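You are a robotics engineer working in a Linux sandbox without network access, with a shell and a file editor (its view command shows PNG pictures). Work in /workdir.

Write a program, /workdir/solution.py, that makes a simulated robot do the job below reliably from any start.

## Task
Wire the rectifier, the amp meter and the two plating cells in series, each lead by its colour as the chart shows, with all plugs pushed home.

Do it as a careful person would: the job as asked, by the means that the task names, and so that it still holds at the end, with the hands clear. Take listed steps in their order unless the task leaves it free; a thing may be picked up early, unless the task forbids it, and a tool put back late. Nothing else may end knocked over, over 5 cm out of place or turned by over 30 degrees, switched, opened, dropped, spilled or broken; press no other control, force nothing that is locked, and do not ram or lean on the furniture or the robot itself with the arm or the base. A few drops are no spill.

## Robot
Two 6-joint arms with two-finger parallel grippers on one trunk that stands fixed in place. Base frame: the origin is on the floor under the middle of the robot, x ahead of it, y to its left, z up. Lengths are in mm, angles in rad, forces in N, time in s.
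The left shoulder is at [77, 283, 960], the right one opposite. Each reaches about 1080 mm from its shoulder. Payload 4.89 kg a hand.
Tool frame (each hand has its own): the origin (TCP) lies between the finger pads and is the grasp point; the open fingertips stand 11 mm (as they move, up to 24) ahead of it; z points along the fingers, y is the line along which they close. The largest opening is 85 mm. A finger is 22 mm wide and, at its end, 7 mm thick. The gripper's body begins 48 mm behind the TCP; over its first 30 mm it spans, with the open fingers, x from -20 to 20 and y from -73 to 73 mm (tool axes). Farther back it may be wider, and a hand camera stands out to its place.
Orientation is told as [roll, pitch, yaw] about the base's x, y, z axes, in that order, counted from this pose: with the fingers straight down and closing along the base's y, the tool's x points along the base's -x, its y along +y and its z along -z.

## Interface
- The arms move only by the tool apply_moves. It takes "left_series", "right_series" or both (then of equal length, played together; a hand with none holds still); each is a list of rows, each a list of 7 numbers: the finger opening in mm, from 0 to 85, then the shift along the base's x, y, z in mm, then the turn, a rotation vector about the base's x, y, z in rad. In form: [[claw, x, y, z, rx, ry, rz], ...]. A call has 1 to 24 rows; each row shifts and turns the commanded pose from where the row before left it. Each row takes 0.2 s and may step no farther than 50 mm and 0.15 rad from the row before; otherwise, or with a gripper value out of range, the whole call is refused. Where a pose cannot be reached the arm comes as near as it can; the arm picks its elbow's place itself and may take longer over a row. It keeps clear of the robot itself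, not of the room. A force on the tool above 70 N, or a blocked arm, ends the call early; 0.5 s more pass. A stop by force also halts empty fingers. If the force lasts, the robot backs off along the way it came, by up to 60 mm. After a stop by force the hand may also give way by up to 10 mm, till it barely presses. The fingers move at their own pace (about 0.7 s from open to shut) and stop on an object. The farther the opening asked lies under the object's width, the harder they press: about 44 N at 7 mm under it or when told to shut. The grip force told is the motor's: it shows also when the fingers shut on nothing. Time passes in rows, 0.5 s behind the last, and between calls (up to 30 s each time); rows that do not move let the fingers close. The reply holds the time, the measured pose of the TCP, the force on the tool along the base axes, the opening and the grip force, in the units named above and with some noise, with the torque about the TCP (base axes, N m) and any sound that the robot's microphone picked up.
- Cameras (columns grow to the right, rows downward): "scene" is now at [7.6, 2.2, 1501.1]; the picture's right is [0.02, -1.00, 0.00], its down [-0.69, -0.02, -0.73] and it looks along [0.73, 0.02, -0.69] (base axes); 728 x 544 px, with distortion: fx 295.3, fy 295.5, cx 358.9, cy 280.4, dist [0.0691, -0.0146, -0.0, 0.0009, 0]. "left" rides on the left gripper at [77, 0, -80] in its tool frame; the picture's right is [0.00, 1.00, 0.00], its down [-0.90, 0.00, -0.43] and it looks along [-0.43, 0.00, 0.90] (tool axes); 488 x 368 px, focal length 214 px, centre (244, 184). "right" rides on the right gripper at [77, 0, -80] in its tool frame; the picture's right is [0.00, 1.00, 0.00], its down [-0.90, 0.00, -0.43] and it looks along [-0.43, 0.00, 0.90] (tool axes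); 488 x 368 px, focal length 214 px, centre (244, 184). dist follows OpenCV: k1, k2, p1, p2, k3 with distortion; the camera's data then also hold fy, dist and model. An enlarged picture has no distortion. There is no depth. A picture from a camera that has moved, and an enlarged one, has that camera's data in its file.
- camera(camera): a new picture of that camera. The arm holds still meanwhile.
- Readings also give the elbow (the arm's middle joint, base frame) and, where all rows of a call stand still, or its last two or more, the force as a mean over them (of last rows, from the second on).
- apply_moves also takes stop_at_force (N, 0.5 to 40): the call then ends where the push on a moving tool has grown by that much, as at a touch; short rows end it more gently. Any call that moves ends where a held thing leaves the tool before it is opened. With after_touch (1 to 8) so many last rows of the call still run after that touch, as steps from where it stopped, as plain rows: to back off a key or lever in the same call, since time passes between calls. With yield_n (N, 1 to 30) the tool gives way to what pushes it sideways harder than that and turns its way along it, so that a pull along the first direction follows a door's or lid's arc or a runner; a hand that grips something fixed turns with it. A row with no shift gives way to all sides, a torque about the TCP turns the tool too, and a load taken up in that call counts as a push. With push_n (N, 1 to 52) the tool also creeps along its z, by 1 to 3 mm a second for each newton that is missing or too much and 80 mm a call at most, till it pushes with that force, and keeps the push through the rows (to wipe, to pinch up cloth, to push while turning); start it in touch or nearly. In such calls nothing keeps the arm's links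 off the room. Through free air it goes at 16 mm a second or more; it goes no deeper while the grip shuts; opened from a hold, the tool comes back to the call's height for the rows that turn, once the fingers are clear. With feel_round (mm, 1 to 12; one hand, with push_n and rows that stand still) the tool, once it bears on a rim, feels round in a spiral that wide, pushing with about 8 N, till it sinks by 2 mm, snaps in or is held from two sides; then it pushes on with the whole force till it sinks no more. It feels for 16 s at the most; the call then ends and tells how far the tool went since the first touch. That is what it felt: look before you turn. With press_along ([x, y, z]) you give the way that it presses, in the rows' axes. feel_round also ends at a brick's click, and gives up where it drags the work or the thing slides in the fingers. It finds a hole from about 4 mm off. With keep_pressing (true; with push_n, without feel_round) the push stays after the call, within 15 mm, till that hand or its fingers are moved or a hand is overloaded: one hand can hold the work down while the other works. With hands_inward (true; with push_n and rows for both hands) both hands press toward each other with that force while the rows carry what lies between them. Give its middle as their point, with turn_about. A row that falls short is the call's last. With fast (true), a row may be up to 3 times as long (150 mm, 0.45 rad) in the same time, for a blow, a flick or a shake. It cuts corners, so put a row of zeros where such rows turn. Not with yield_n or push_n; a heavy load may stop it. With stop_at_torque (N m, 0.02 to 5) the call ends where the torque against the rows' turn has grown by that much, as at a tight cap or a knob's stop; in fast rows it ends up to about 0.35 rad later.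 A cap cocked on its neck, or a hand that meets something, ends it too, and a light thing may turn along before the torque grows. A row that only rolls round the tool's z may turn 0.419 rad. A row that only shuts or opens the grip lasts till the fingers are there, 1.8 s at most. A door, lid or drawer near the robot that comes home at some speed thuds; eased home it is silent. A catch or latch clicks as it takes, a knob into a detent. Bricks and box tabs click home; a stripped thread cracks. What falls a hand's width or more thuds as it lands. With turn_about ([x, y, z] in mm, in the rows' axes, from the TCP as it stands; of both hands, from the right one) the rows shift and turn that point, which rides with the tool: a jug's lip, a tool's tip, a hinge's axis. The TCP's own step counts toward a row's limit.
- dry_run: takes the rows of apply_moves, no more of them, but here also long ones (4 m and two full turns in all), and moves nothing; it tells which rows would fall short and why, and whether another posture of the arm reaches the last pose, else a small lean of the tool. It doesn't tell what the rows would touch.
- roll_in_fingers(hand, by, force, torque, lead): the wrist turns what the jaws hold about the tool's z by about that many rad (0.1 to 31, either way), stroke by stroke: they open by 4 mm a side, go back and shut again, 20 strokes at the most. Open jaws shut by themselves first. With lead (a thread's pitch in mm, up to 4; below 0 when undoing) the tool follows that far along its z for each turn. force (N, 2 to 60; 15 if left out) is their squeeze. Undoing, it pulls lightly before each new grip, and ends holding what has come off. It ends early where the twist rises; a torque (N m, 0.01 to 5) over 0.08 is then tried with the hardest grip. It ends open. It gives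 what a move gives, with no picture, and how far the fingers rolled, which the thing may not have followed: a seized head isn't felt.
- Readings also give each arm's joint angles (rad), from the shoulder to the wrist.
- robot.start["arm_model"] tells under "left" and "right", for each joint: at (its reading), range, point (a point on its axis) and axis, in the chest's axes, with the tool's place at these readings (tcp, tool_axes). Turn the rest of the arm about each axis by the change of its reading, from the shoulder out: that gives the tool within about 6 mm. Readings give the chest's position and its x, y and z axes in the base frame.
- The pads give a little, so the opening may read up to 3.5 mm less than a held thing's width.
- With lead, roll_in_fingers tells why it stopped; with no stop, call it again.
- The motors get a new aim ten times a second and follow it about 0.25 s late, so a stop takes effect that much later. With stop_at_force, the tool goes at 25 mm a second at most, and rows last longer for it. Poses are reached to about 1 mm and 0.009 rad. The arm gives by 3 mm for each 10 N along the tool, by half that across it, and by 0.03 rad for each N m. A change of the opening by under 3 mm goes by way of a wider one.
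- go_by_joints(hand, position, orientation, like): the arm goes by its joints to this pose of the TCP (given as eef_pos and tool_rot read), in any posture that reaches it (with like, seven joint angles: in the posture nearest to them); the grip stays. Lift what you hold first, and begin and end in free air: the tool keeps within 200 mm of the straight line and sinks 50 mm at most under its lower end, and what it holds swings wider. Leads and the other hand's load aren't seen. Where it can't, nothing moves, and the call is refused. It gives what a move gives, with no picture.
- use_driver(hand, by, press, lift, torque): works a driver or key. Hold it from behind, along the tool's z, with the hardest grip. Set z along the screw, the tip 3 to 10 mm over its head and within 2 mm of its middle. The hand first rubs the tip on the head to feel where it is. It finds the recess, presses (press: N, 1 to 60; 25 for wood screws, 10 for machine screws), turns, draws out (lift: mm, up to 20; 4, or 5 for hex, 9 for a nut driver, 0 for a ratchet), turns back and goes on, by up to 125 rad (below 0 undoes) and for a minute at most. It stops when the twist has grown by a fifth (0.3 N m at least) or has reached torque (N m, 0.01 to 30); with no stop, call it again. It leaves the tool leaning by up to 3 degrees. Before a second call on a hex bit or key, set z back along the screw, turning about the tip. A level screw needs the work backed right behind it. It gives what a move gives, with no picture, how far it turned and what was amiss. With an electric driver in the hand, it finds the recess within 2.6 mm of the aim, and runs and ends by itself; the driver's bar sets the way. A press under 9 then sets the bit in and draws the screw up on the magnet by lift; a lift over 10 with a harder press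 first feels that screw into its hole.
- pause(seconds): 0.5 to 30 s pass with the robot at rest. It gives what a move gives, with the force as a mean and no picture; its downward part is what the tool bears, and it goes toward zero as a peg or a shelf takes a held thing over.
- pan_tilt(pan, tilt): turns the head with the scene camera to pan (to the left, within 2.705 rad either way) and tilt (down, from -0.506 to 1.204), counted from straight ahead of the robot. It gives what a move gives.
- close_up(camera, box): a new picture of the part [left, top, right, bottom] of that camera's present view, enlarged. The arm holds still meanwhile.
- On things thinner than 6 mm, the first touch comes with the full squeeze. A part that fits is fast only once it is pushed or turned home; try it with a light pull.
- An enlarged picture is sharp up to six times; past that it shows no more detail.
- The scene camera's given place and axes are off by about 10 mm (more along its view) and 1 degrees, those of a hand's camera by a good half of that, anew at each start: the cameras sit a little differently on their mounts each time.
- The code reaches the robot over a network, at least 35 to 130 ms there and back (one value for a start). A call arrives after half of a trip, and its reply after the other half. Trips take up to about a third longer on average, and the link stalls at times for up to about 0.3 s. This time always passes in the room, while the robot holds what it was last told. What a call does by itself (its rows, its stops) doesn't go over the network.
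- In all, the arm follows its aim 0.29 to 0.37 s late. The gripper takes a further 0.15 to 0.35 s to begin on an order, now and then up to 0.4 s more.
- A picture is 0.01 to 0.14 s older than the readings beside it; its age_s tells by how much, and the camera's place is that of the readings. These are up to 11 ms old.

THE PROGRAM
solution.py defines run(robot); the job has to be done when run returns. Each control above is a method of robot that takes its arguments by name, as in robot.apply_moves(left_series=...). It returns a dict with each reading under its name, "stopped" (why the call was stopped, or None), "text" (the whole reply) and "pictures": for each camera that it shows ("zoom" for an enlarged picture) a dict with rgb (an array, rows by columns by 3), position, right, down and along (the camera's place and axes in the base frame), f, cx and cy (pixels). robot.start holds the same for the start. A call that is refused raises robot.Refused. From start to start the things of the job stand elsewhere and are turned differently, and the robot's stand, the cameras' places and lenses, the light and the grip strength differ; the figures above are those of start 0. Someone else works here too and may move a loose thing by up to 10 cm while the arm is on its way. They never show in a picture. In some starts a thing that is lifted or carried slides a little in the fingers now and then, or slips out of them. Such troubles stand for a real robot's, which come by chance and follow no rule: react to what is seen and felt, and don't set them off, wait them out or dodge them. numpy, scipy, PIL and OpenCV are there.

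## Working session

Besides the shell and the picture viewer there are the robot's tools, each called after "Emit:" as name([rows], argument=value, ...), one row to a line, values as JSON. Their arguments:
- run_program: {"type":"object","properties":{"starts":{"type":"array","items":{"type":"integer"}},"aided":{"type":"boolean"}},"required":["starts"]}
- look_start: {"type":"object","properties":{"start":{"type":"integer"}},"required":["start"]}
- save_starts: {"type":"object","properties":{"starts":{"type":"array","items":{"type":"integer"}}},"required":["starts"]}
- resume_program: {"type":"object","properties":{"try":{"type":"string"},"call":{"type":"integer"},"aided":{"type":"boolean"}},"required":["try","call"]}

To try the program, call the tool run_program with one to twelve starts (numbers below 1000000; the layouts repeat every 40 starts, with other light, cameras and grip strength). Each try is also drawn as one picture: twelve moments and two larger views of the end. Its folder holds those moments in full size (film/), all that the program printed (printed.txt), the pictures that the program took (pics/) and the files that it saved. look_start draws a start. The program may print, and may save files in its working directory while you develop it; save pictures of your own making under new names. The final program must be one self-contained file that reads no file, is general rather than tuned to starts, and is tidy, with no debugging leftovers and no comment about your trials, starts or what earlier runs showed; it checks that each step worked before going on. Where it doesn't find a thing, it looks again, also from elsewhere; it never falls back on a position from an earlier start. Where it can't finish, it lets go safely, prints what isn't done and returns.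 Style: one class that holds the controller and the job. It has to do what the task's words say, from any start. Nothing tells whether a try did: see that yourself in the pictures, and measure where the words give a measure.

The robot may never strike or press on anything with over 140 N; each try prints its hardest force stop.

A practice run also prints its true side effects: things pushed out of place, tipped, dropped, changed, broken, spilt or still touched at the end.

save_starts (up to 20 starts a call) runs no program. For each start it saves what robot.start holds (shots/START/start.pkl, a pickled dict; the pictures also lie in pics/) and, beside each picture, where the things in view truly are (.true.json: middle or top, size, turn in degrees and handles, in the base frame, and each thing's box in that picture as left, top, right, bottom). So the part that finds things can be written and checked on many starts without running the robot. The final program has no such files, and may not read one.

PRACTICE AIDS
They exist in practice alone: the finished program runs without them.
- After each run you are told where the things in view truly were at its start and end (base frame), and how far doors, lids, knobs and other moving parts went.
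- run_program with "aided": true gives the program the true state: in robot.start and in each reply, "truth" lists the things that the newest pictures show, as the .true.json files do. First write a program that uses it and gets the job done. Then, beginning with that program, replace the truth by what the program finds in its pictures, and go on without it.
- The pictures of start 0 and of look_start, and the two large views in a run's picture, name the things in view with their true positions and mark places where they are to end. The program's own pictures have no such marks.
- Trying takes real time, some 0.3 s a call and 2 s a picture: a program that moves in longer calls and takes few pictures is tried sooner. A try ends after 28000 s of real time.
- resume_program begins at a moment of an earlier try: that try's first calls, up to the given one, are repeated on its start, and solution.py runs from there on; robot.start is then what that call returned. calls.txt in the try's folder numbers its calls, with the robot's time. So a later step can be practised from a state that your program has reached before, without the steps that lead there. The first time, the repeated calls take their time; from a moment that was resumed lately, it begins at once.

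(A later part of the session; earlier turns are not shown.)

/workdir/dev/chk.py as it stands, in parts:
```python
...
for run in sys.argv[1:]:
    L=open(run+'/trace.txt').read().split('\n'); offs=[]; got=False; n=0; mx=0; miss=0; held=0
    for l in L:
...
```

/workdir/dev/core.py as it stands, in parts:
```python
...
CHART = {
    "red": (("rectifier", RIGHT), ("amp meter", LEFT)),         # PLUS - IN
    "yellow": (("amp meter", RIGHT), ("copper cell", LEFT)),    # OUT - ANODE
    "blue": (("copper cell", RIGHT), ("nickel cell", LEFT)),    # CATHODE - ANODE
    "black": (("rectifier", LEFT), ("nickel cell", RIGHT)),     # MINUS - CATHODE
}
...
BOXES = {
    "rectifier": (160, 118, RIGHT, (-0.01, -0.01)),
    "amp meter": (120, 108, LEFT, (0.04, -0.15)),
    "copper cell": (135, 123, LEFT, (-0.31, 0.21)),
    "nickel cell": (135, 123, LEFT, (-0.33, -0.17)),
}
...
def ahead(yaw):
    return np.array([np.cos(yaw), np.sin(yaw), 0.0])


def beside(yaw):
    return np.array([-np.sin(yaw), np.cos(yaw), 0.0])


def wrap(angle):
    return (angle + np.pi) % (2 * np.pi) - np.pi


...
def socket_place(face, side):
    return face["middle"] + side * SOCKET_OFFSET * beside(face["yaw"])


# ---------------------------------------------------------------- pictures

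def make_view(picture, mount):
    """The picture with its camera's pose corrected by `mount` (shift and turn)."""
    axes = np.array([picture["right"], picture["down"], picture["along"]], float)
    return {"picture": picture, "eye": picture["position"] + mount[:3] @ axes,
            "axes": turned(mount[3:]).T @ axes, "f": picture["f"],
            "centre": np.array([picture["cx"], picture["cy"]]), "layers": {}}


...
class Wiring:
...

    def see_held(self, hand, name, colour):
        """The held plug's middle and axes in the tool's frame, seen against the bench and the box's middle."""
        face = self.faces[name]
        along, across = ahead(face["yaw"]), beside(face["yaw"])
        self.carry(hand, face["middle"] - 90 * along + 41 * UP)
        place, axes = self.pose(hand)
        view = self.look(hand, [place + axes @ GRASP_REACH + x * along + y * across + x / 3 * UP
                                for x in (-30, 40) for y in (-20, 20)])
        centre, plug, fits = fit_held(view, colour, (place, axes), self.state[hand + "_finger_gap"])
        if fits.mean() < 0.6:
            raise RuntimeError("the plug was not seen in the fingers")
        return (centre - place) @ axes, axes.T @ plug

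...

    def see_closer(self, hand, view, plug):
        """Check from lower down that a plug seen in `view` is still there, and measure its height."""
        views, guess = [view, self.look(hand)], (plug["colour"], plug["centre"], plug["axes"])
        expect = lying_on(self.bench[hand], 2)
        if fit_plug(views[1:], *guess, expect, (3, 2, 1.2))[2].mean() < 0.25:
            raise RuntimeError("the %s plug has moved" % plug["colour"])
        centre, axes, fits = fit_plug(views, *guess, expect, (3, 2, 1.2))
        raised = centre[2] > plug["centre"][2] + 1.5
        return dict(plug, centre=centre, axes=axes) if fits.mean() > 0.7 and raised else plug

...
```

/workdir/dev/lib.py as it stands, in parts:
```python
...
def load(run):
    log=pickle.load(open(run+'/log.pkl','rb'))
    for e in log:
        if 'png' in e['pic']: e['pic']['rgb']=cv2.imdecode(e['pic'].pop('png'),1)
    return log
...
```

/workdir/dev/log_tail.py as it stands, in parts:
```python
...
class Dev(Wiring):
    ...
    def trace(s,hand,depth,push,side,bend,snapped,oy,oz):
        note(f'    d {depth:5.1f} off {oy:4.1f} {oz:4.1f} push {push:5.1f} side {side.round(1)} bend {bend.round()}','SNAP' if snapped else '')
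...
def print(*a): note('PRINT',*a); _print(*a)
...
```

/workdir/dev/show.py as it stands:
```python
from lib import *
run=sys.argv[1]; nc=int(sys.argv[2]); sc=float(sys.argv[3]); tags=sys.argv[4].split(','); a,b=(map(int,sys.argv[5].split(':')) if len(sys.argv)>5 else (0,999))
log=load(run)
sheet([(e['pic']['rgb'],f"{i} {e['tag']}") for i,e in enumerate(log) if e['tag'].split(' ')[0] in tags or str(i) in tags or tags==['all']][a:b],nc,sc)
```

View /workdir/dev/g.png

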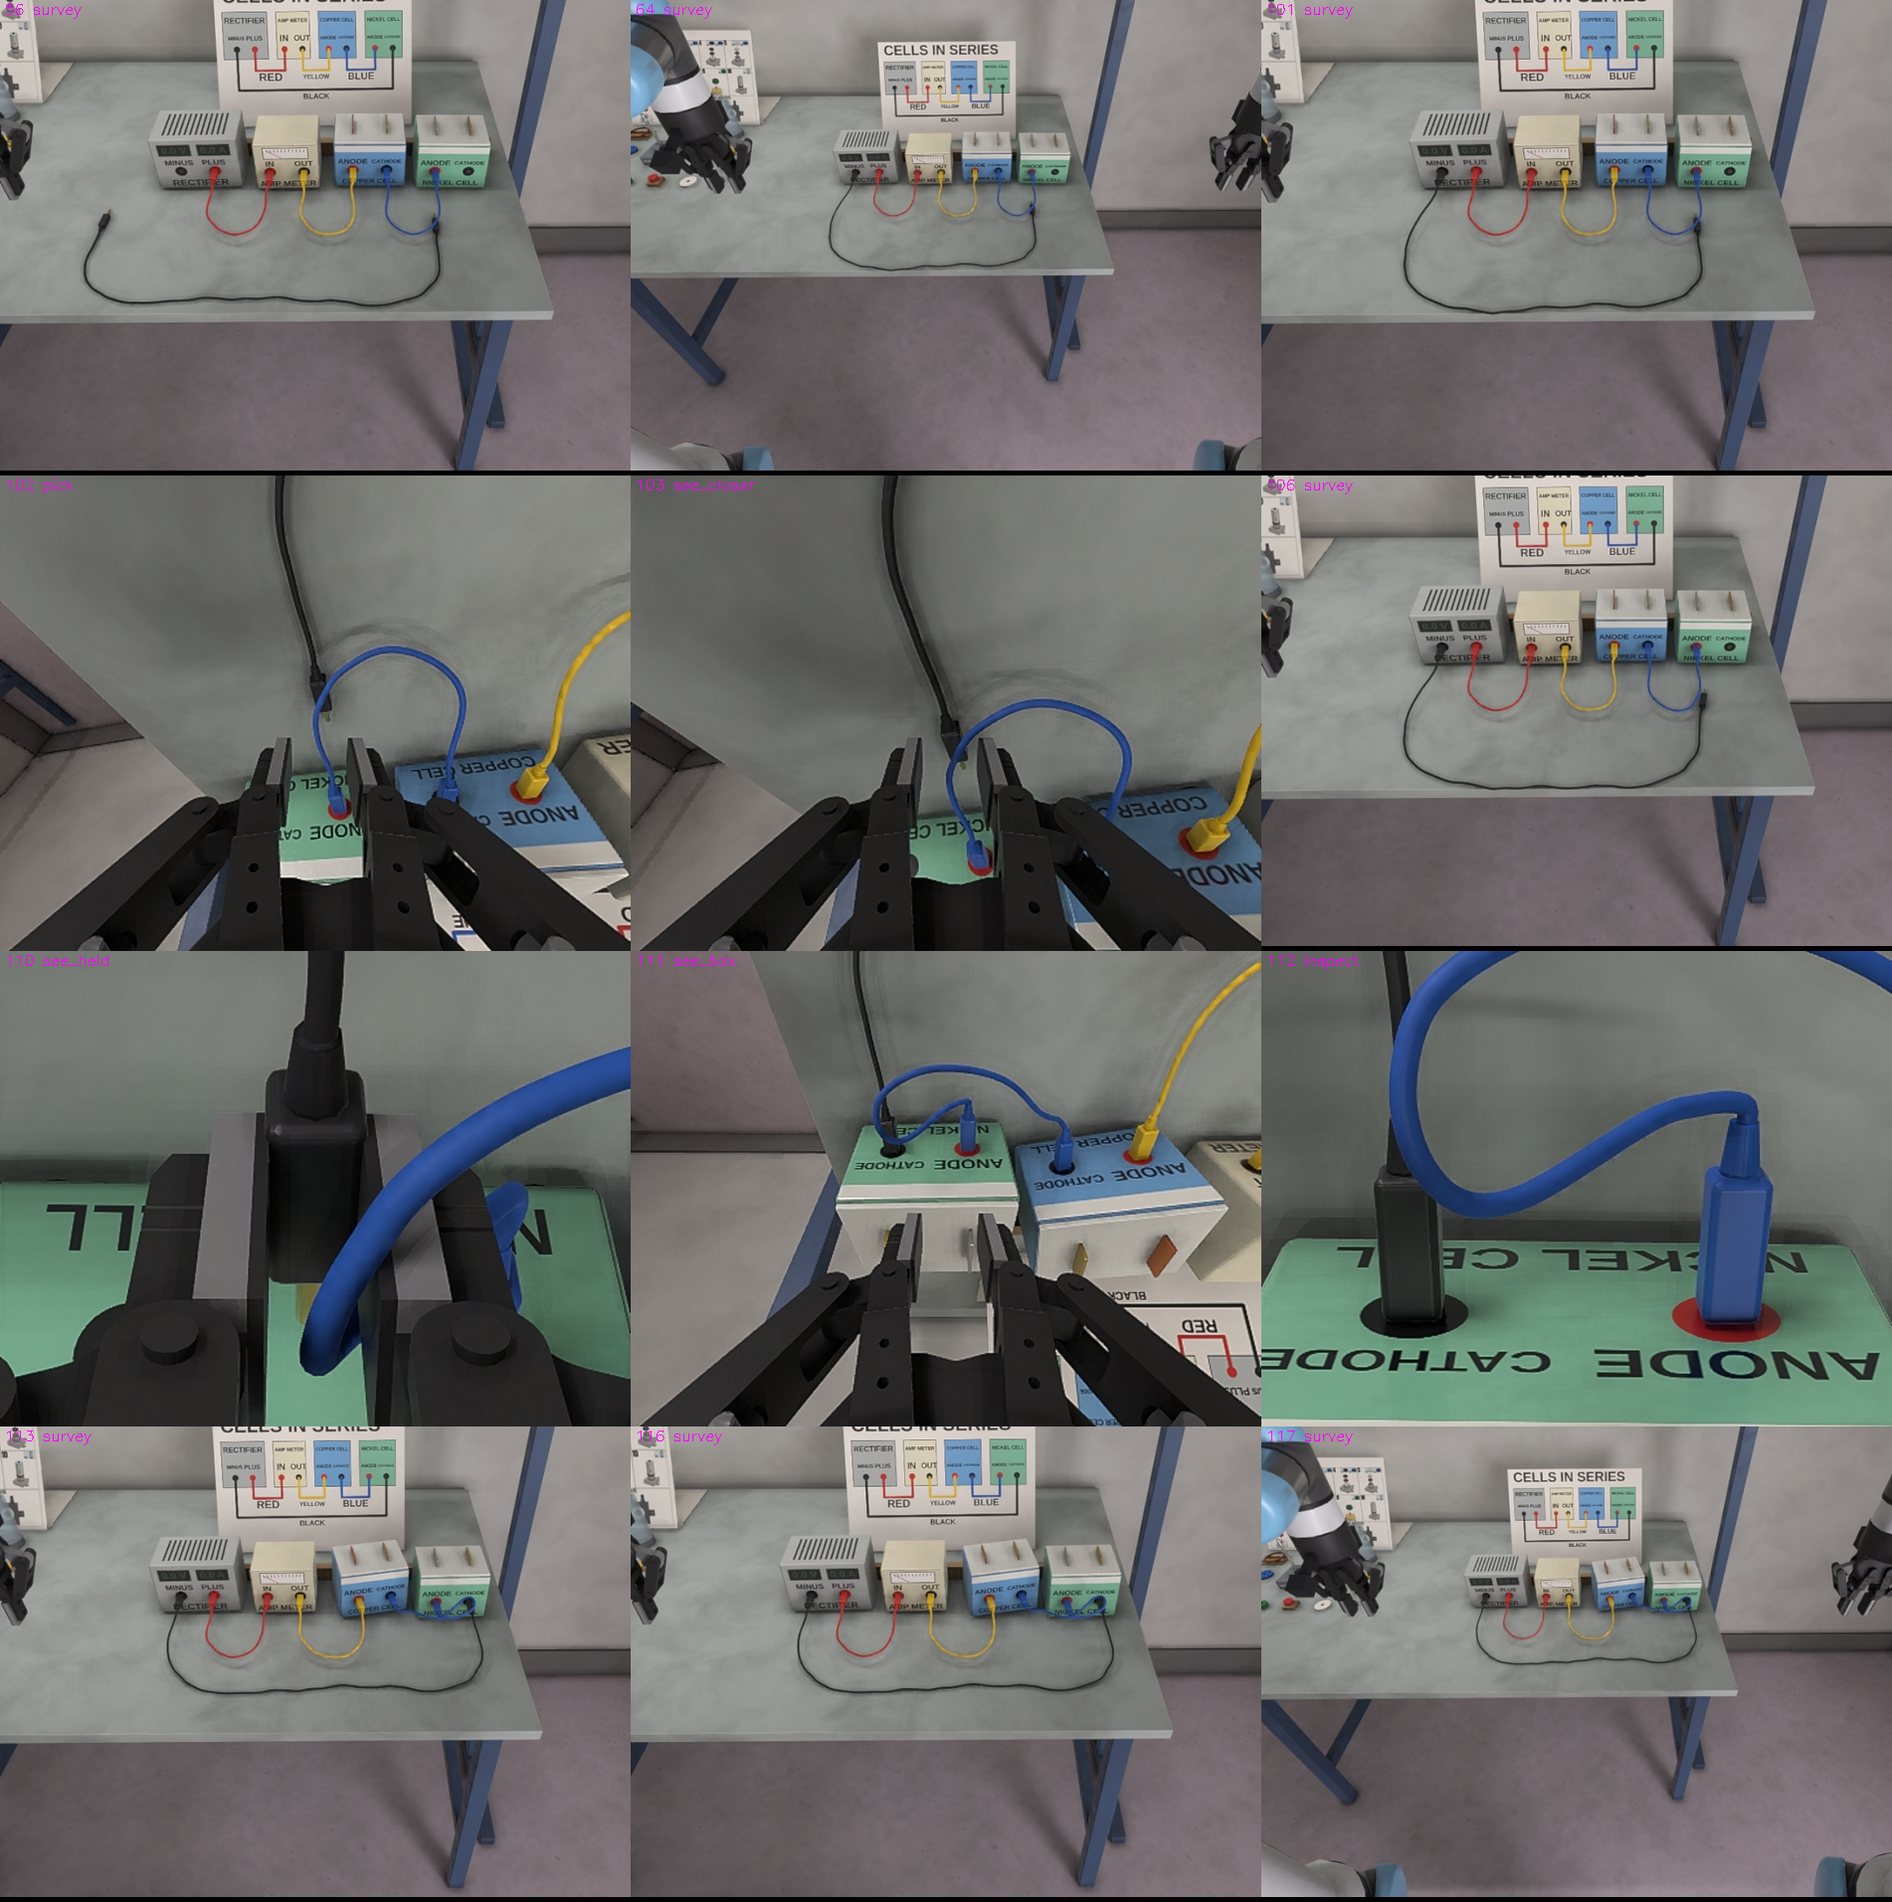

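```bash
cd /workdir/dev; cat > x.py <<'E'
from lib import *
log=load('../runs/012_start0')
e=log[20]
for t in e['st']['truth']: print(t)
E
python x.py | cut -c1-330; ls ../shots | tr '\n' ' '
```

```text
{'name': 'red lead', 'centre': [675.0, 189.0, 743.0], 'corners': [[740.0, 235.0, 746.0], [641.0, 218.0, 742.0], [639.0, 155.0, 742.0], [737.0, 140.0, 746.0]], 'top_z': 746.0}
{'name': 'red plug', 'centre': [766.0, 234.0, 746.0], 'size': [12.0, 12.0, 56.0], 'yaw': -92.0, 'tilt': 90, 'foot_top_z': [740.0, 752.0]}
{'name': 'red plug', 'centre': [763.0, 139.0, 746.0], 'size': [12.0, 12.0, 56.0], 'yaw': -92.0, 'tilt': 90, 'foot_top_z': [740.0, 752.0]}
{'name': 'yellow lead', 'centre': [747.0, -29.0, 758.0], 'corners': [[843.0, -30.0, 785.0], [752.0, 36.0, 746.0], [696.0, -6.0, 742.0], [718.0, -61.0, 753.0]], 'top_z': 785.0}
{'name': 'yellow plug', 'centre': [776.0, 46.0, 746.0], 'size': [12.0, 12.0, 56.0], 'yaw': -66.0, 'tilt': 90, 'foot_top_z': [740.0, 752.0]}
{'name': 'yellow plug', 'centre': [869.0, -30.0, 785.0], 'size': [12.0, 12.0, 56.0], 'yaw': -89.0, 'tilt': 91, 'foot_top_z': [779.0, 791.0]}
{'name': 'blue lead', 'centre': [644.0, -181.0, 743.0], 'corners': [[707.0, -229.0, 746.0], [707.0, -134.0, 746.0], [614.0, -144.0, 742.0], [609.0, -210.0, 742.0]], 'top_z': 746.0}
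{'name': 'blue plug', 'centre': [733.0, -134.0, 746.0], 'size': [12.0, 12.0, 56.0], 'yaw': -90.0, 'tilt': 90, 'foot_top_z': [740.0, 752.0]}
{'name': 'blue plug', 'centre': [733.0, -229.0, 746.0], 'size': [12.0, 12.0, 56.0], 'yaw': -90.0, 'tilt': 90, 'foot_top_z': [740.0, 752.0]}
{'name': 'black lead', 'centre': [641.0, 16.0, 742.0], 'corners': [[782.0, 307.0, 746.0], [658.0, 289.0, 742.0], [613.0, -250.0, 742.0], [742.0, -291.0, 746.0]], 'top_z': 746.0}
{'name': 'black plug', 'centre': [808.0, 306.0, 746.0], 'size': [12.0, 12.0, 56.0], 'yaw': -94.0, 'tilt': 90, 'foot_top_z': [740.0, 752.0]}
{'name': 'black plug', 'centre': [768.0, -293.0, 746.0], 'size': [12.0, 12.0, 56.0], 'yaw': -94.0, 'tilt': 90, 'foot_top_z': [740.0, 752.0]}
0 1 10 11 12 13 14 15 16 17 18 19 2 3 4 5 6 7 8 9 
```

```bash
cd /workdir/dev; cat > x.py <<'E'
from lib import *
import json,os
import matplotlib
E
python x.py; cat > lay.py <<'E'
from lib import *
import json
COL=dict(red=(0,0,220),yellow=(0,200,220),blue=(220,80,0),black=(0,0,0))
def plan(truth,title,W=620,H=300,k=.62,y0=None):
    im=np.full((H,W,3),255,np.uint8)
    bs=[t for t in truth if t['name'] in BOXES]
    c=np.mean([t['centre'] for t in bs],0)
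    P=lambda p:(int(W/2-(p[1]-c[1])*k),int(40-(p[0]-c[0])*k))
    for t in bs:
        yaw=np.radians(t['yaw']+90); yaw=wrap(2*yaw)/2
        w=BOXES[t['name']][0]; m=np.array(t['centre'])
        cv2.polylines(im,[np.array([P(m+a*50*ahead(yaw)+b*w/2*beside(yaw)) for a,b in((1,1),(1,-1),(-1,-1),(-1,1))])],True,(120,120,120))
        for s in (1,-1):
            p=m-50*ahead(yaw)+s*32*beside(yaw)
            col=[c_ for c_,ss in CHART.items() if (t['name'],s) in ss][0]
            cv2.circle(im,P(p),3,COL[col],-1); cv2.line(im,P(p),P(p-140*ahead(yaw)),tuple(int(v*.25+190) for v in COL[col]))
    for t in truth:
        n=t['name'].split()
        if n[-1]=='plug':
            a=ahead(np.radians(t['yaw']+90)); m=np.array(t['centre'])
            cv2.line(im,P(m-16*a),P(m+12*a),COL[n[0]],6); cv2.line(im,P(m-26*a),P(m+28*a),COL[n[0]],1)
        if n[-1]=='lead' and n[0] in COL:
            for p in t['corners']: cv2.circle(im,P(p),2,COL[n[0]],-1)
    cv2.putText(im,str(title),(4,14),0,.5,(255,0,255),1); cv2.rectangle(im,(0,0),(W-1,H-1),(0,0,0))
    return im
def grid(o,nc):
    while len(o)%nc: o.append(o[0]*0)
    cv2.imwrite('/workdir/dev/g.png',np.vstack([np.hstack(o[k:k+nc]) for k in range(0,len(o),nc)]))
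if __name__=='__main__':
    o=[]
    for s in range(20):
        f=glob.glob(f'../shots/{s}/**/*scene*.true.json',recursive=True)[0]
        T=json.load(open(f)); T=T if isinstance(T,list) else T.get('things',T)
        o.append(plan(T,s,W=560,H=250))
    grid(o,3)
E
ls -R ../shots/0; python -c "
import json,glob
T=json.load(open(glob.glob('../shots/0/**/*scene*.true.json',recursive=True)[0])); print(type(T)); print(str(T)[:1200])"; python lay.py
```

```text
../shots/0:
pics
start.pkl

../shots/0/pics:
000_left.json
000_left.png
000_left.true.json
000_right.json
000_right.png
000_right.true.json
000_scene.json
000_scene.png
000_scene.true.json
<class 'dict'>
{'time_s': 0.0, 'things': [{'name': 'red lead', 'centre': [675.0, 189.0, 743.0], 'corners': [[740.0, 235.0, 746.0], [641.0, 218.0, 742.0], [639.0, 155.0, 742.0], [737.0, 140.0, 746.0]], 'top_z': 746.0, 'box': [294, 291, 326, 317]}, {'name': 'red plug', 'centre': [766.0, 234.0, 746.0], 'size': [12.0, 12.0, 56.0], 'yaw': -92.0, 'tilt': 90, 'foot_top_z': [740.0, 752.0], 'box': [298, 280, 303, 292]}, {'name': 'red plug', 'centre': [763.0, 139.0, 746.0], 'size': [12.0, 12.0, 56.0], 'yaw': -92.0, 'tilt': 90, 'foot_top_z': [740.0, 752.0], 'box': [324, 281, 329, 292]}, {'name': 'yellow lead', 'centre': [712.0, -37.0, 743.0], 'corners': [[790.0, -54.0, 746.0], [750.0, 33.0, 746.0], [669.0, -23.0, 742.0], [692.0, -82.0, 742.0]], 'top_z': 746.0, 'box': [355, 283, 390, 310]}, {'name': 'yellow plug', 'centre': [774.0, 44.0, 746.0], 'size': [12.0, 12.0, 56.0], 'yaw': -66.0, 'tilt': 90, 'foot_top_z': [740.0, 752.0], 'box': [349, 280, 357, 290]}, {'name': 'yellow plug', 'centre': [814.0, -43.0, 746.0], 'size': [12.0, 12.0, 56.0], 'yaw': -66.0, 'tilt': 90, 'foot_top_z': [740.0, 752.0], 'box': [373, 273, 380, 284]}, {'name': 'blue lead',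 'centre': [644.0, -181.0, 743.0], 'corners': [[707.0, -229.0, Traceback (most recent call last):
  File "/workdir/dev/x.py", line 3, in <module>
    import matplotlib
ModuleNotFoundError: No module named 'matplotlib'
numpy/_core/fromnumeric.py:3860: RuntimeWarning: Mean of empty slice.
  return _methods._mean(a, axis=axis, dtype=dtype,
numpy/_core/_methods.py:144: RuntimeWarning: invalid value encountered in scalar divide
  ret = ret.dtype.type(ret / rcount)
Traceback (most recent call last):
  File "/workdir/dev/lay.py", line 34, in <module>
    o.append(plan(T,s,W=560,H=250))
             ~~~~^^^^^^^^^^^^^^^^^
  File "/workdir/dev/lay.py", line 23, in plan
    for p in t['corners']: cv2.circle(im,P(p),2,COL[n[0]],-1)
                                         ~^^^
  File "/workdir/dev/lay.py", line 8, in <lambda>
    P=lambda p:(int(W/2-(p[1]-c[1])*k),int(40-(p[0]-c[0])*k))
                              ~^^^
IndexError: invalid index to scalar variable.
```

```bash
cd /workdir/dev; python -c "
import json,glob
T=json.load(open(glob.glob('../shots/0/**/*scene*.true.json',recursive=True)[0]))
for t in T['things'][12:]: print(str(t)[:300])"
```

```text
{'name': 'rectifier', 'centre': [925.0, 269.0, 799.0], 'size': [160.0, 100.0, 118.0], 'yaw': -82.0, 'tilt': 0, 'foot_top_z': [740.0, 858.0], 'box': [271, 225, 318, 267]}
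```

```bash
cd /workdir/dev; cat > lay.py <<'E'
from lib import *
import json
def grid(o,nc):
    while len(o)%nc: o.append(o[0]*0)
    cv2.imwrite('/workdir/dev/g.png',np.vstack([np.hstack(o[k:k+nc]) for k in range(0,len(o),nc)]))
def top(v,c,k=.62,W=600,H=290,z=742,title=''):
    ys=c[1]-(np.arange(W)-W/2)/k; xs=c[0]-(np.arange(H)-60)/k
    G=np.stack(np.broadcast_arrays(xs[:,None],ys[None,:],z),-1)
    p=v['picture']
    loc=(G-v['eye'])@v['axes'].T; u=loc[...,:2]/loc[...,2:]
    if p.get('dist') is not None:
        d=p['dist']; r2=(u**2).sum(-1,keepdims=True); u=u*(1+d[0]*r2+d[1]*r2**2)
    px=(u*v['f']+v['centre']-.5).astype(np.float32)
    im=cv2.remap(p['rgb'],px,None,cv2.INTER_CUBIC)[...,::-1].copy()
    cv2.putText(im,str(title),(4,14),0,.5,(255,0,255),1)
    return im
if __name__=='__main__':
    o=[]
    for s in range(20):
        st=pickle.load(open(f'../shots/{s}/start.pkl','rb'))
        T=json.load(open(f'../shots/{s}/pics/000_scene.true.json'))['things']
        c=np.mean([t['centre'] for t in T if t['name'].endswith('plug')],0)+[110,0,0]
        o.append(top(make_view(st['pictures']['scene'],np.zeros(6)),c,title=s,k=.55,W=470,H=280))
    grid(o,4)
E
python lay.py
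```

```text
(no output)
```

View /workdir/dev/g.png

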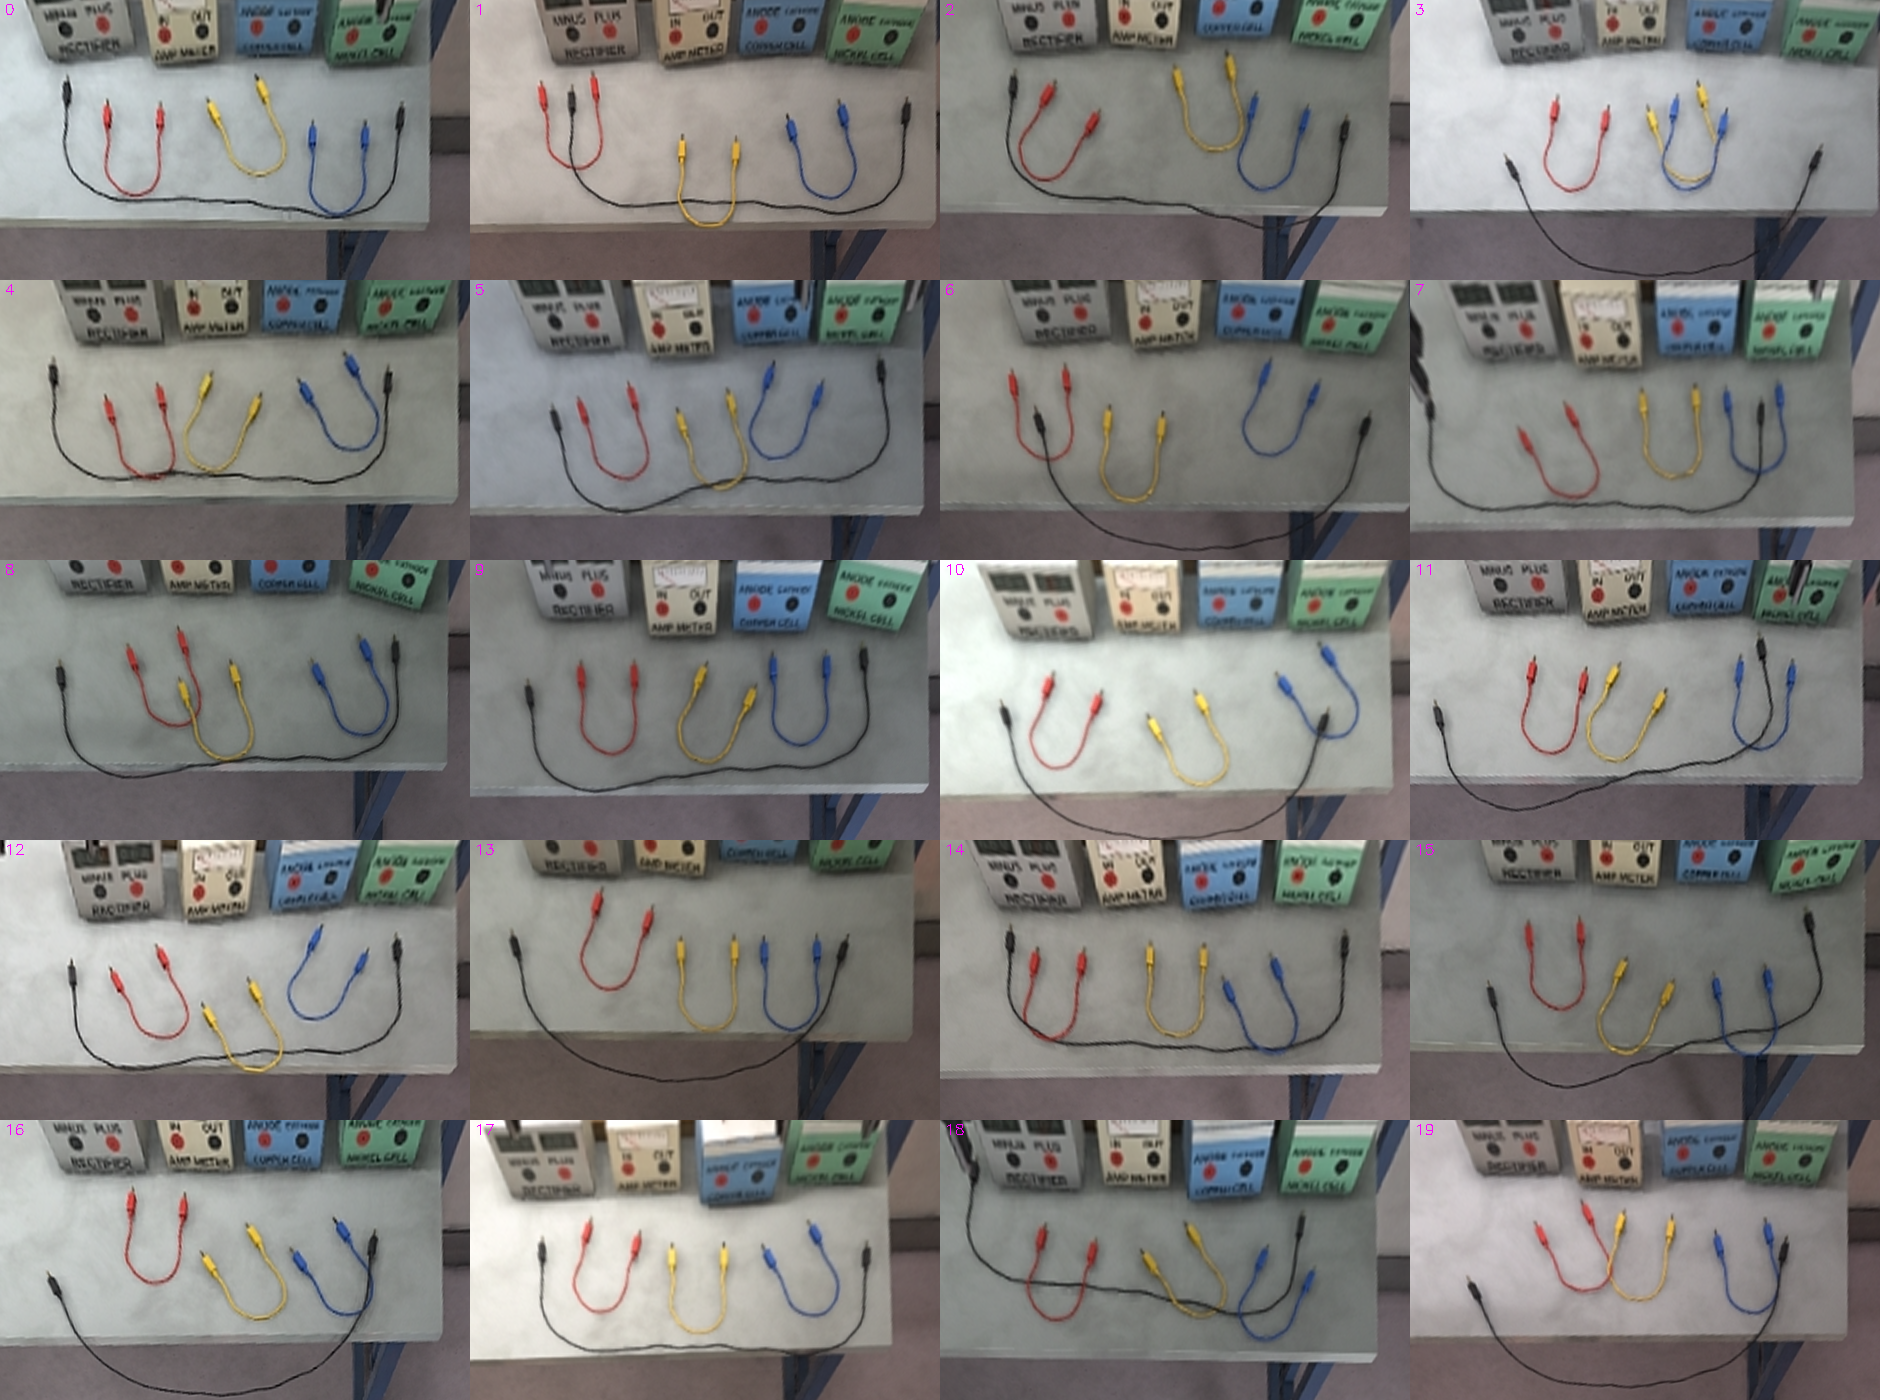

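```bash
cd /workdir/dev; cat > splay.py <<'E'
from lib import *
import re
for run in sorted(sum((glob.glob(a) for a in sys.argv[1:]),[])):
    log=load(run); L=[l for l in open(run+'/trace.txt') if l.startswith('serve')]
    S=[(eval(re.search(r"\(.*?\)",l).group()),l.split()[l.split().index('call')-1],int(re.search(r'pic (\d+)',l).group(1))) for l in L]
    seen=set()
    for k,(sock,col,p) in enumerate(S):
        if col in seen or col=='black': continue
        seen.add(col); q=S[k+1][2] if k+1<len(S) else len(log)
        other=[s for s in CHART[col] if s!=sock][0]
        f=log[p]['faces']; o=socket_place(f[sock[0]],sock[1]); sg=np.sign(socket_place(f[other[0]],other[1])[1]-o[1])
        out=[]
        for e in log[p-1:q]:
            ts=sorted([t for t in e['st'].get('truth',[]) if t['name']==col+' plug'],key=lambda t:sg*t['centre'][1])
            if e is log[p-1] and len(ts)==2: t=ts[0]; out.append(f"held({o[0]-t['centre'][0]:.0f},{sg*(t['centre'][1]-o[1]):.0f},{sg*np.degrees(wrap(np.radians(t['yaw']+90))):.0f})")
            if len(ts)==2 and e['tag'] in('survey','see_box','see_held','see_closer') :
                t=ts[1]; s=f"({o[0]-t['centre'][0]:.0f},{sg*(t['centre'][1]-o[1]):.0f},{sg*np.degrees(wrap(np.radians(t['yaw']+90))):.0f})"
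                out.append(e['tag'][4:7]+s)
        print(run.split('/')[-1][4:],col[:3],'span',round(abs(socket_place(f[other[0]],other[1])[1]-o[1])),' '.join(out[:8]))
E
python splay.py '../runs/012_*' '../runs/013_*'
```

```text
start0 yel span 92 held(65,-11,24) ey(105,76,24) clo(105,76,24) box(107,81,36) hel(104,76,30) box(103,78,24) ey(103,78,24)
start0 red span 109 held(104,19,-2) ey(101,114,-2) clo(101,114,-2) box(102,110,55) hel(98,103,45) box(97,104,39) ey(97,104,39)
start0 blu span 101 held(148,40,-0) ey(148,135,-0) clo(148,135,-0) box(143,132,68) hel(137,127,55) box(135,130,57) ey(135,130,57)
start1 blu span 92 held(96,3,16) ey(121,95,16) clo(121,95,16) box(121,100,44) hel(115,98,33) box(98,121,37) ey(98,121,37)
start1 yel span 82 held(177,38,-2) ey(172,134,-2) clo(172,134,-2) box(163,131,75) hel(157,128,63) box(155,131,66) ey(155,131,66)
start1 red span 115 held(44,149,8) ey(59,243,6) clo(59,243,6) box(90,172,70) hel(90,172,76) box(65,162,55) ey(65,162,55)
start2 yel span 97 held(55,-28,14) ey(78,65,14) clo(78,65,14) box(81,71,28) hel(77,67,14) box(58,85,8) ey(58,85,8)
start2 blu span 107 held(126,8,13) ey(148,101,13) clo(148,101,13) box(146,102,56) hel(142,100,49) box(134,118,54) ey(134,118,54)
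start2 red span 101 held(153,62,-31) ey(104,143,-31) clo(104,143,-31) box(101,134,55) hel(97,127,44) box(96,128,39) ey(96,128,39)
start4 yel span 87 held(136,46,-24) ey(97,133,-24) clo(97,133,-24) box(94,130,47) hel(90,123,38) box(89,126,33) ey(89,126,33)
start4 red span 110 held(118,68,13) ey(141,160,15) clo(141,160,15) box(121,163,70) hel(120,149,59) box(116,152,56) ey(116,152,56)
start4 blu span 115 held(110,-14,-30) ey(62,68,-30) clo(62,68,-30) box(60,70,22) hel(59,63,13) box(50,73,3) ey(50,73,3)
start5 blu span 87 held(66,-36,20) ey(98,54,20) clo(98,54,20) box(100,61,30) hel(92,64,12) box(58,92,9) ey(58,92,9)
start5 red span 114 held(74,56,16) ey(100,147,16) clo(100,147,16) box(106,137,61) hel(101,127,46) box(100,128,41) ey(100,128,41)
start5 yel span 103 held(111,41,15) ey(147,132,16) clo(147,132,16) box(148,139,66) hel(143,136,68) box(142,136,61) ey(142,136,61)
start6 blu span 91 held(60,-8,23) ey(97,80,23) clo(97,80,23) box(100,85,38) hel(96,81,28) box(82,99,26) ey(82,99,26)
start6 yel span 95 held(163,134,-7) ey(151,229,-7) clo(151,229,-7) box(150,153,80) hel(141,144,60) box(140,145,61) ey(140,145,61)
start6 red span 114 held(62,149,6) ey(72,244,6) clo(72,244,6) box(146,144,72) hel(139,129,65) box(137,129,62) ey(137,129,62)
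start10 red span 112 held(90,-36,22) ey(125,52,22) clo(125,52,22) box(126,61,45) hel(117,64,23) box(90,100,30) ey(90,100,30)
start10 yel span 97 held(178,-19,-27) ey(135,67,-27) clo(135,67,-27) box(119,77,45) hel(114,75,30) box(99,99,37) ey(99,99,37)
start10 blu span 102 held(110,58,-34) ey(56,136,-34) clo(56,136,-34) box(74,124,41) hel(75,110,33) box(82,107,21) ey(82,107,21)
start11 yel span 97 held(107,-37,29) ey(153,47,29) clo(153,47,29) box(143,84,53) hel(131,94,27) box(104,132,41) ey(104,132,41)
start11 red span 105 held(112,30,-11) ey(93,123,-11) clo(93,123,-11) box(94,116,55) hel(93,104,37) box(92,105,35) ey(92,105,35)
start11 blu span 96 held(109,36,4) ey(117,131,5) clo(117,131,5) box(123,132,56) hel(117,126,45) box(115,127,45) ey(115,127,45)
start12 blu span 97 held(65,-14,28) ey(109,70,28) clo(109,70,28) box(111,78,38) hel(103,82,13) box(69,112,18) ey(69,112,18)
start12 red span 109 held(126,-42,-27) ey(83,42,-27) clo(83,42,-27) box(76,50,5) hel(74,45,-7) box(35,63,-14) ey(35,63,-14)
start12 yel span 106 held(157,63,28) ey(202,147,29) clo(202,147,29) box(194,124,95) hel(184,119,70) box(181,122,79) ey(181,122,79)
start3 red span 100 held(103,-8,11) ey(121,85,11) clo(121,85,11) box(120,92,42) hel(114,92,23) box(92,118,33) ey(92,118,33)
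start3 blu span 109 held(119,140,-12) ey(90,229,-10) clo(90,229,-10) box(111,183,70) hel(111,183,70) box(111,183,70) ey(111,183,70)
start3 yel span 106 held(85,2,18) ey(128,100,18) clo(128,100,18) box(127,103,50) hel(123,100,36) box(114,117,43) ey(114,117,43)
start7 yel span 94 held(67,30,-4) ey(61,126,-4) clo(61,126,-4) box(66,124,44) hel(67,111,26) box(64,113,25) ey(64,113,25)
start7 red span 106 held(98,38,27) ey(141,123,27) clo(141,123,27) box(141,123,66) hel(135,118,51) box(132,123,57) ey(132,123,57)
start7 blu span 94 held(88,26,-7) ey(77,121,-7) clo(77,121,-7) box(77,123,25) hel(75,118,23) box(75,120,20) ey(75,120,20)
start8 blu span 107 held(96,3,26) ey(137,88,26) clo(137,88,26) box(135,102,46) hel(120,114,19) box(88,146,34) box(88,146,34) ey(88,146,34)
start8 yel span 94 held(147,66,18) ey(176,157,18) clo(176,157,18) box(172,151,80) hel(172,151,80) box(171,152,80) ey(171,152,80)
start8 red span 108 held(87,3,19) ey(116,94,18) clo(116,94,18) box(117,97,46) hel(113,94,31) box(101,113,37) ey(101,113,37)
start9 blu span 102 held(66,-26,-2) ey(63,69,-2) clo(63,69,-2) box(63,74,20) hel(62,68,10) box(51,79,6) ey(51,79,6)
start9 red span 109 held(72,53,1) ey(73,148,1) clo(73,148,1) box(85,134,54) hel(84,119,33) box(83,120,31) ey(83,120,31)
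start9 yel span 96 held(77,4,25) ey(117,91,25) clo(117,91,25) box(119,96,46) hel(114,93,30) box(100,115,41) ey(100,115,41)
```

```bash
cd /workdir/dev; cat > x.py <<'E'
from lib import *
for run in sorted(glob.glob('../runs/012_*')+['../runs/013_start3','../runs/013_start8','../runs/013_start9']):
    log=load(run); done=set()
    for e in log[::-1]:
        for t in e['st'].get('truth',[]):
            col=t['name'].split()[0]
            if t['name'].endswith(' lead') and col in CHART and col not in done and all(s in e['gaps'] for s in CHART[col]):
                done.add(col); f=e['faces']; a,b=[socket_place(f[s[0]],s[1]) for s in CHART[col]]; o=(a+b)/2
                print(run[-7:],col[:3],'span %.0f dx %.0f'%(a[1]-b[1],a[0]-b[0]),'yaws',[round(np.degrees(f[s[0]]['yaw'])) for s in CHART[col]],[tuple(int(v) for v in (o[0]-c[0],c[1]-o[1],c[2]-740)) for c in t['corners']])
log=load('../runs/013_start7')
for e in log[105:113]: print(e['tag'],e['n'],e['st']['right_contact_force'],e['st']['right_eef_pos'])
log=load('../runs/013_start12')
for i,e in enumerate(log):
    if 160<i<176: print(i,e['tag'],e['n'],e['st']['right_contact_force'],e['st']['right_eef_pos'])
E
python x.py
```

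```text
_start0 red span 105 dx 7 yaws [8, 8] [(33, 47, 45), (115, 31, 30), (132, -47, 27), (41, -57, 45)]
_start0 yel span 92 dx -1 yaws [8, 1] [(37, -46, 45), (38, 41, 45), (134, 22, 25), (137, -39, 24)]
_start0 blu span 99 dx 15 yaws [1, 6] [(30, 48, 45), (123, 38, 27), (135, -30, 25), (45, -53, 45)]
_start0 bla span 550 dx -4 yaws [8, 6] [(35, -278, 45), (39, 270, 45), (194, 226, 6), (168, -252, 10)]
_start1 red span 113 dx 9 yaws [3, 9] [(33, 53, 45), (109, 38, 24), (128, -45, 18), (41, -63, 45)]
_start1 yel span 80 dx -3 yaws [9, 0] [(36, -40, 45), (39, 33, 45), (136, 19, 25), (136, -41, 24)]
_start1 blu span 93 dx 15 yaws [0, -5] [(30, 45, 45), (127, 42, 26), (136, -21, 27), (44, -44, 45)]
_start1 bla span 541 dx 12 yaws [3, -5] [(43, -268, 45), (32, 266, 46), (185, 216, 6), (187, -243, 9)]
_start2 red span 100 dx -22 yaws [5, 0] [(26, -50, 45), (47, 46, 45), (128, 27, 30), (128, -45, 26)]
_start2 yel span 91 dx -0 yaws [0, 0] [(37, -45, 45), (37, 45, 45), (133, 29, 25), (136, -32, 24)]
_start2 blu span 108 dx 8 yaws [0, -4] [(33, 53, 45), (125, 42, 28), (131, -27, 28), (40, -52, 45)]
_start2 bla span 554 dx -16 yaws [5, -4] [(29, -274, 45), (44, 273, 45), (205, 234, 5), (161, -236, 10)]
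_start4 red span 105 dx -24 yaws [0, 0] [(26, -52, 45), (50, 52, 45), (127, 25, 24), (119, -49, 11)]
_start4 yel span 85 dx 3 yaws [0, -3] [(38, -41, 45), (37, 42, 45), (134, 32, 25), (138, -29, 25)]
_start4 blu span 114 dx 4 yaws [-3, 5] [(38, -60, 45), (35, 59, 45), (121, 42, 27), (115, -45, 28)]
_start4 bla span 560 dx -20 yaws [0, 5] [(26, -282, 45), (48, 281, 45), (172, 279, 14), (122, -268, 20)]
_start5 red span 121 dx -0 yaws [2, 10] [(36, -68, 45), (37, 58, 45), (114, 38, 31), (126, -49, 28)]
_start5 yel span 92 dx -2 yaws [10, 1] [(37, -46, 45), (38, 39, 45), (129, 18, 7), (133, -42, 13)]
_start5 blu span 90 dx 1 yaws [1, -1] [(38, -45, 45), (36, 43, 45), (132, 32, 26), (135, -28, 26)]
_start5 bla span 558 dx -15 yaws [2, -1] [(29, -279, 45), (44, 277, 45), (171, 253, 12), (158, -260, 11)]
_start6 red span 111 dx 10 yaws [4, 8] [(33, 52, 45), (110, 39, 23), (131, -44, 21), (43, -60, 45)]
_start6 yel span 92 dx -6 yaws [8, -2] [(35, -45, 45), (41, 41, 45), (137, 21, 25), (135, -40, 25)]
_start6 blu span 91 dx 18 yaws [-2, -3] [(28, 46, 45), (125, 44, 26), (136, -19, 27), (46, -44, 45)]
_start6 bla span 549 dx 14 yaws [4, -3] [(44, -272, 45), (31, 271, 45), (179, 200, 20), (220, -210, 18)]
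_start3 red span 101 dx -14 yaws [5, 2] [(31, -50, 45), (44, 47, 45), (126, 31, 30), (128, -44, 26)]
_start3 yel span 103 dx 6 yaws [2, -2] [(35, 50, 45), (132, 33, 27), (138, -28, 25), (40, -49, 45)]
_start3 blu span 110 dx 16 yaws [-2, -4] [(29, 57, 45), (121, 48, 27), (133, -20, 27), (44, -51, 45)]
_start3 bla span 569 dx 7 yaws [5, -4] [(40, -279, 45), (34, 281, 45), (154, 240, 13), (185, -255, 21)]
_start8 red span 108 dx -0 yaws [0, -1] [(37, -52, 45), (37, 54, 45), (119, 43, 30), (132, -33, 27)]
_start8 yel span 93 dx -2 yaws [-1, 0] [(37, -45, 45), (38, 47, 45), (131, 34, 27), (136, -31, 26)]
_start8 blu span 111 dx 6 yaws [0, -14] [(35, 56, 45), (127, 50, 27), (134, -15, 26), (39, -45, 45)]
_start8 bla span 565 dx 20 yaws [0, -14] [(27, 281, 45), (182, 241, 6), (180, -226, 9), (46, -273, 45)]
_start9 red span 112 dx 24 yaws [0, 3] [(26, 56, 45), (106, 49, 31), (137, -31, 27), (50, -58, 45)]
_start9 yel span 85 dx -14 yaws [3, -5] [(30, -39, 45), (46, 40, 45), (141, 21, 25), (135, -35, 23)]
_start9 blu span 106 dx -6 yaws [-5, -12] [(38, 57, 45), (123, 55, 28), (131, -13, 25), (32, -44, 45)]
_start9 bla span 558 dx 20 yaws [0, -12] [(28, 279, 46), (190, 250, 6), (174, -224, 9), (45, -270, 45)]
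inspect 426 [-0.5, 0.2, 0.9] [859.9, -168.0, 913.3]
survey 428 [-0.1, 0.3, -0.2] [541.2, -429.0, 1051.3]
pick 432 [0.8, 0.1, -0.1] [766.0, -141.0, 837.4]
see_closer 434 [-1.5, -0.2, -0.2] [765.2, -139.7, 792.9]
see_box 441 [-0.3, 0.1, -1.6] [822.0, -166.1, 868.6]
see_held 444 [0.1, 0.4, 0.1] [787.9, -167.5, 825.5]
see_box 476 [0.4, 0.6, -0.1] [820.5, -168.4, 913.7]
inspect 478 [-0.1, -0.9, 0.1] [842.9, -184.4, 914.1]
161 pick 729 [1.9, 0.1, 0.6] [774.7, -403.9, 839.3]
162 see_closer 731 [-0.3, 0.7, 0.2] [779.2, -408.2, 795.4]
163 see_box 738 [-0.6, -1.0, 0.1] [827.7, -380.2, 870.3]
164 see_held 740 [0.0, 0.4, -0.5] [794.8, -378.4, 825.6]
165 see_box 769 [0.1, 1.1, 0.7] [827.7, -379.1, 914.0]
166 inspect 772 [-0.9, -0.1, 1.1] [865.1, -379.5, 914.1]
167 survey 774 [1.1, 0.3, -0.7] [539.7, -430.8, 1050.5]
168 pick 778 [-1.1, 0.5, -1.3] [816.4, -398.5, 838.0]
169 see_closer 781 [-0.1, -0.2, 0.6] [817.6, -399.1, 792.2]
170 see_box 788 [-0.8, 0.3, -0.1] [825.4, -378.2, 869.3]
171 see_held 790 [0.0, 0.0, 0.1] [794.6, -377.1, 825.8]
172 see_box 817 [0.1, 0.4, 0.3] [826.5, -378.5, 914.8]
173 inspect 820 [0.3, -0.1, -0.5] [864.7, -379.7, 915.1]
174 see_box 825 [5.1, 7.6, -5.9] [539.9, -431.4, 1050.5]
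175 see_box 828 [3.4, 8.4, -6.8] [539.9, -431.4, 1050.5]
```

```bash
cd /workdir
sed -n 808,822p runs/013_start12/calls.txt | cut -c1-170; cd dev; python show.py ../runs/013_start12 3 1.2 168,169,170,171,172,173
```

```text
808 1245.8 s apply_moves
809 1247.1 s apply_moves
810 1248.4 s apply_moves
811 1249.7 s apply_moves
812 1251.0 s apply_moves
813 1252.3 s apply_moves
814 1253.8 s apply_moves
815 1255.1 s apply_moves
816 1256.2 s apply_moves
817 1256.3 s camera
818 1257.7 s apply_moves
819 1258.8 s apply_moves
820 1258.9 s close_up
821 1261.7 s apply_moves
822 1262.8 s apply_moves
```

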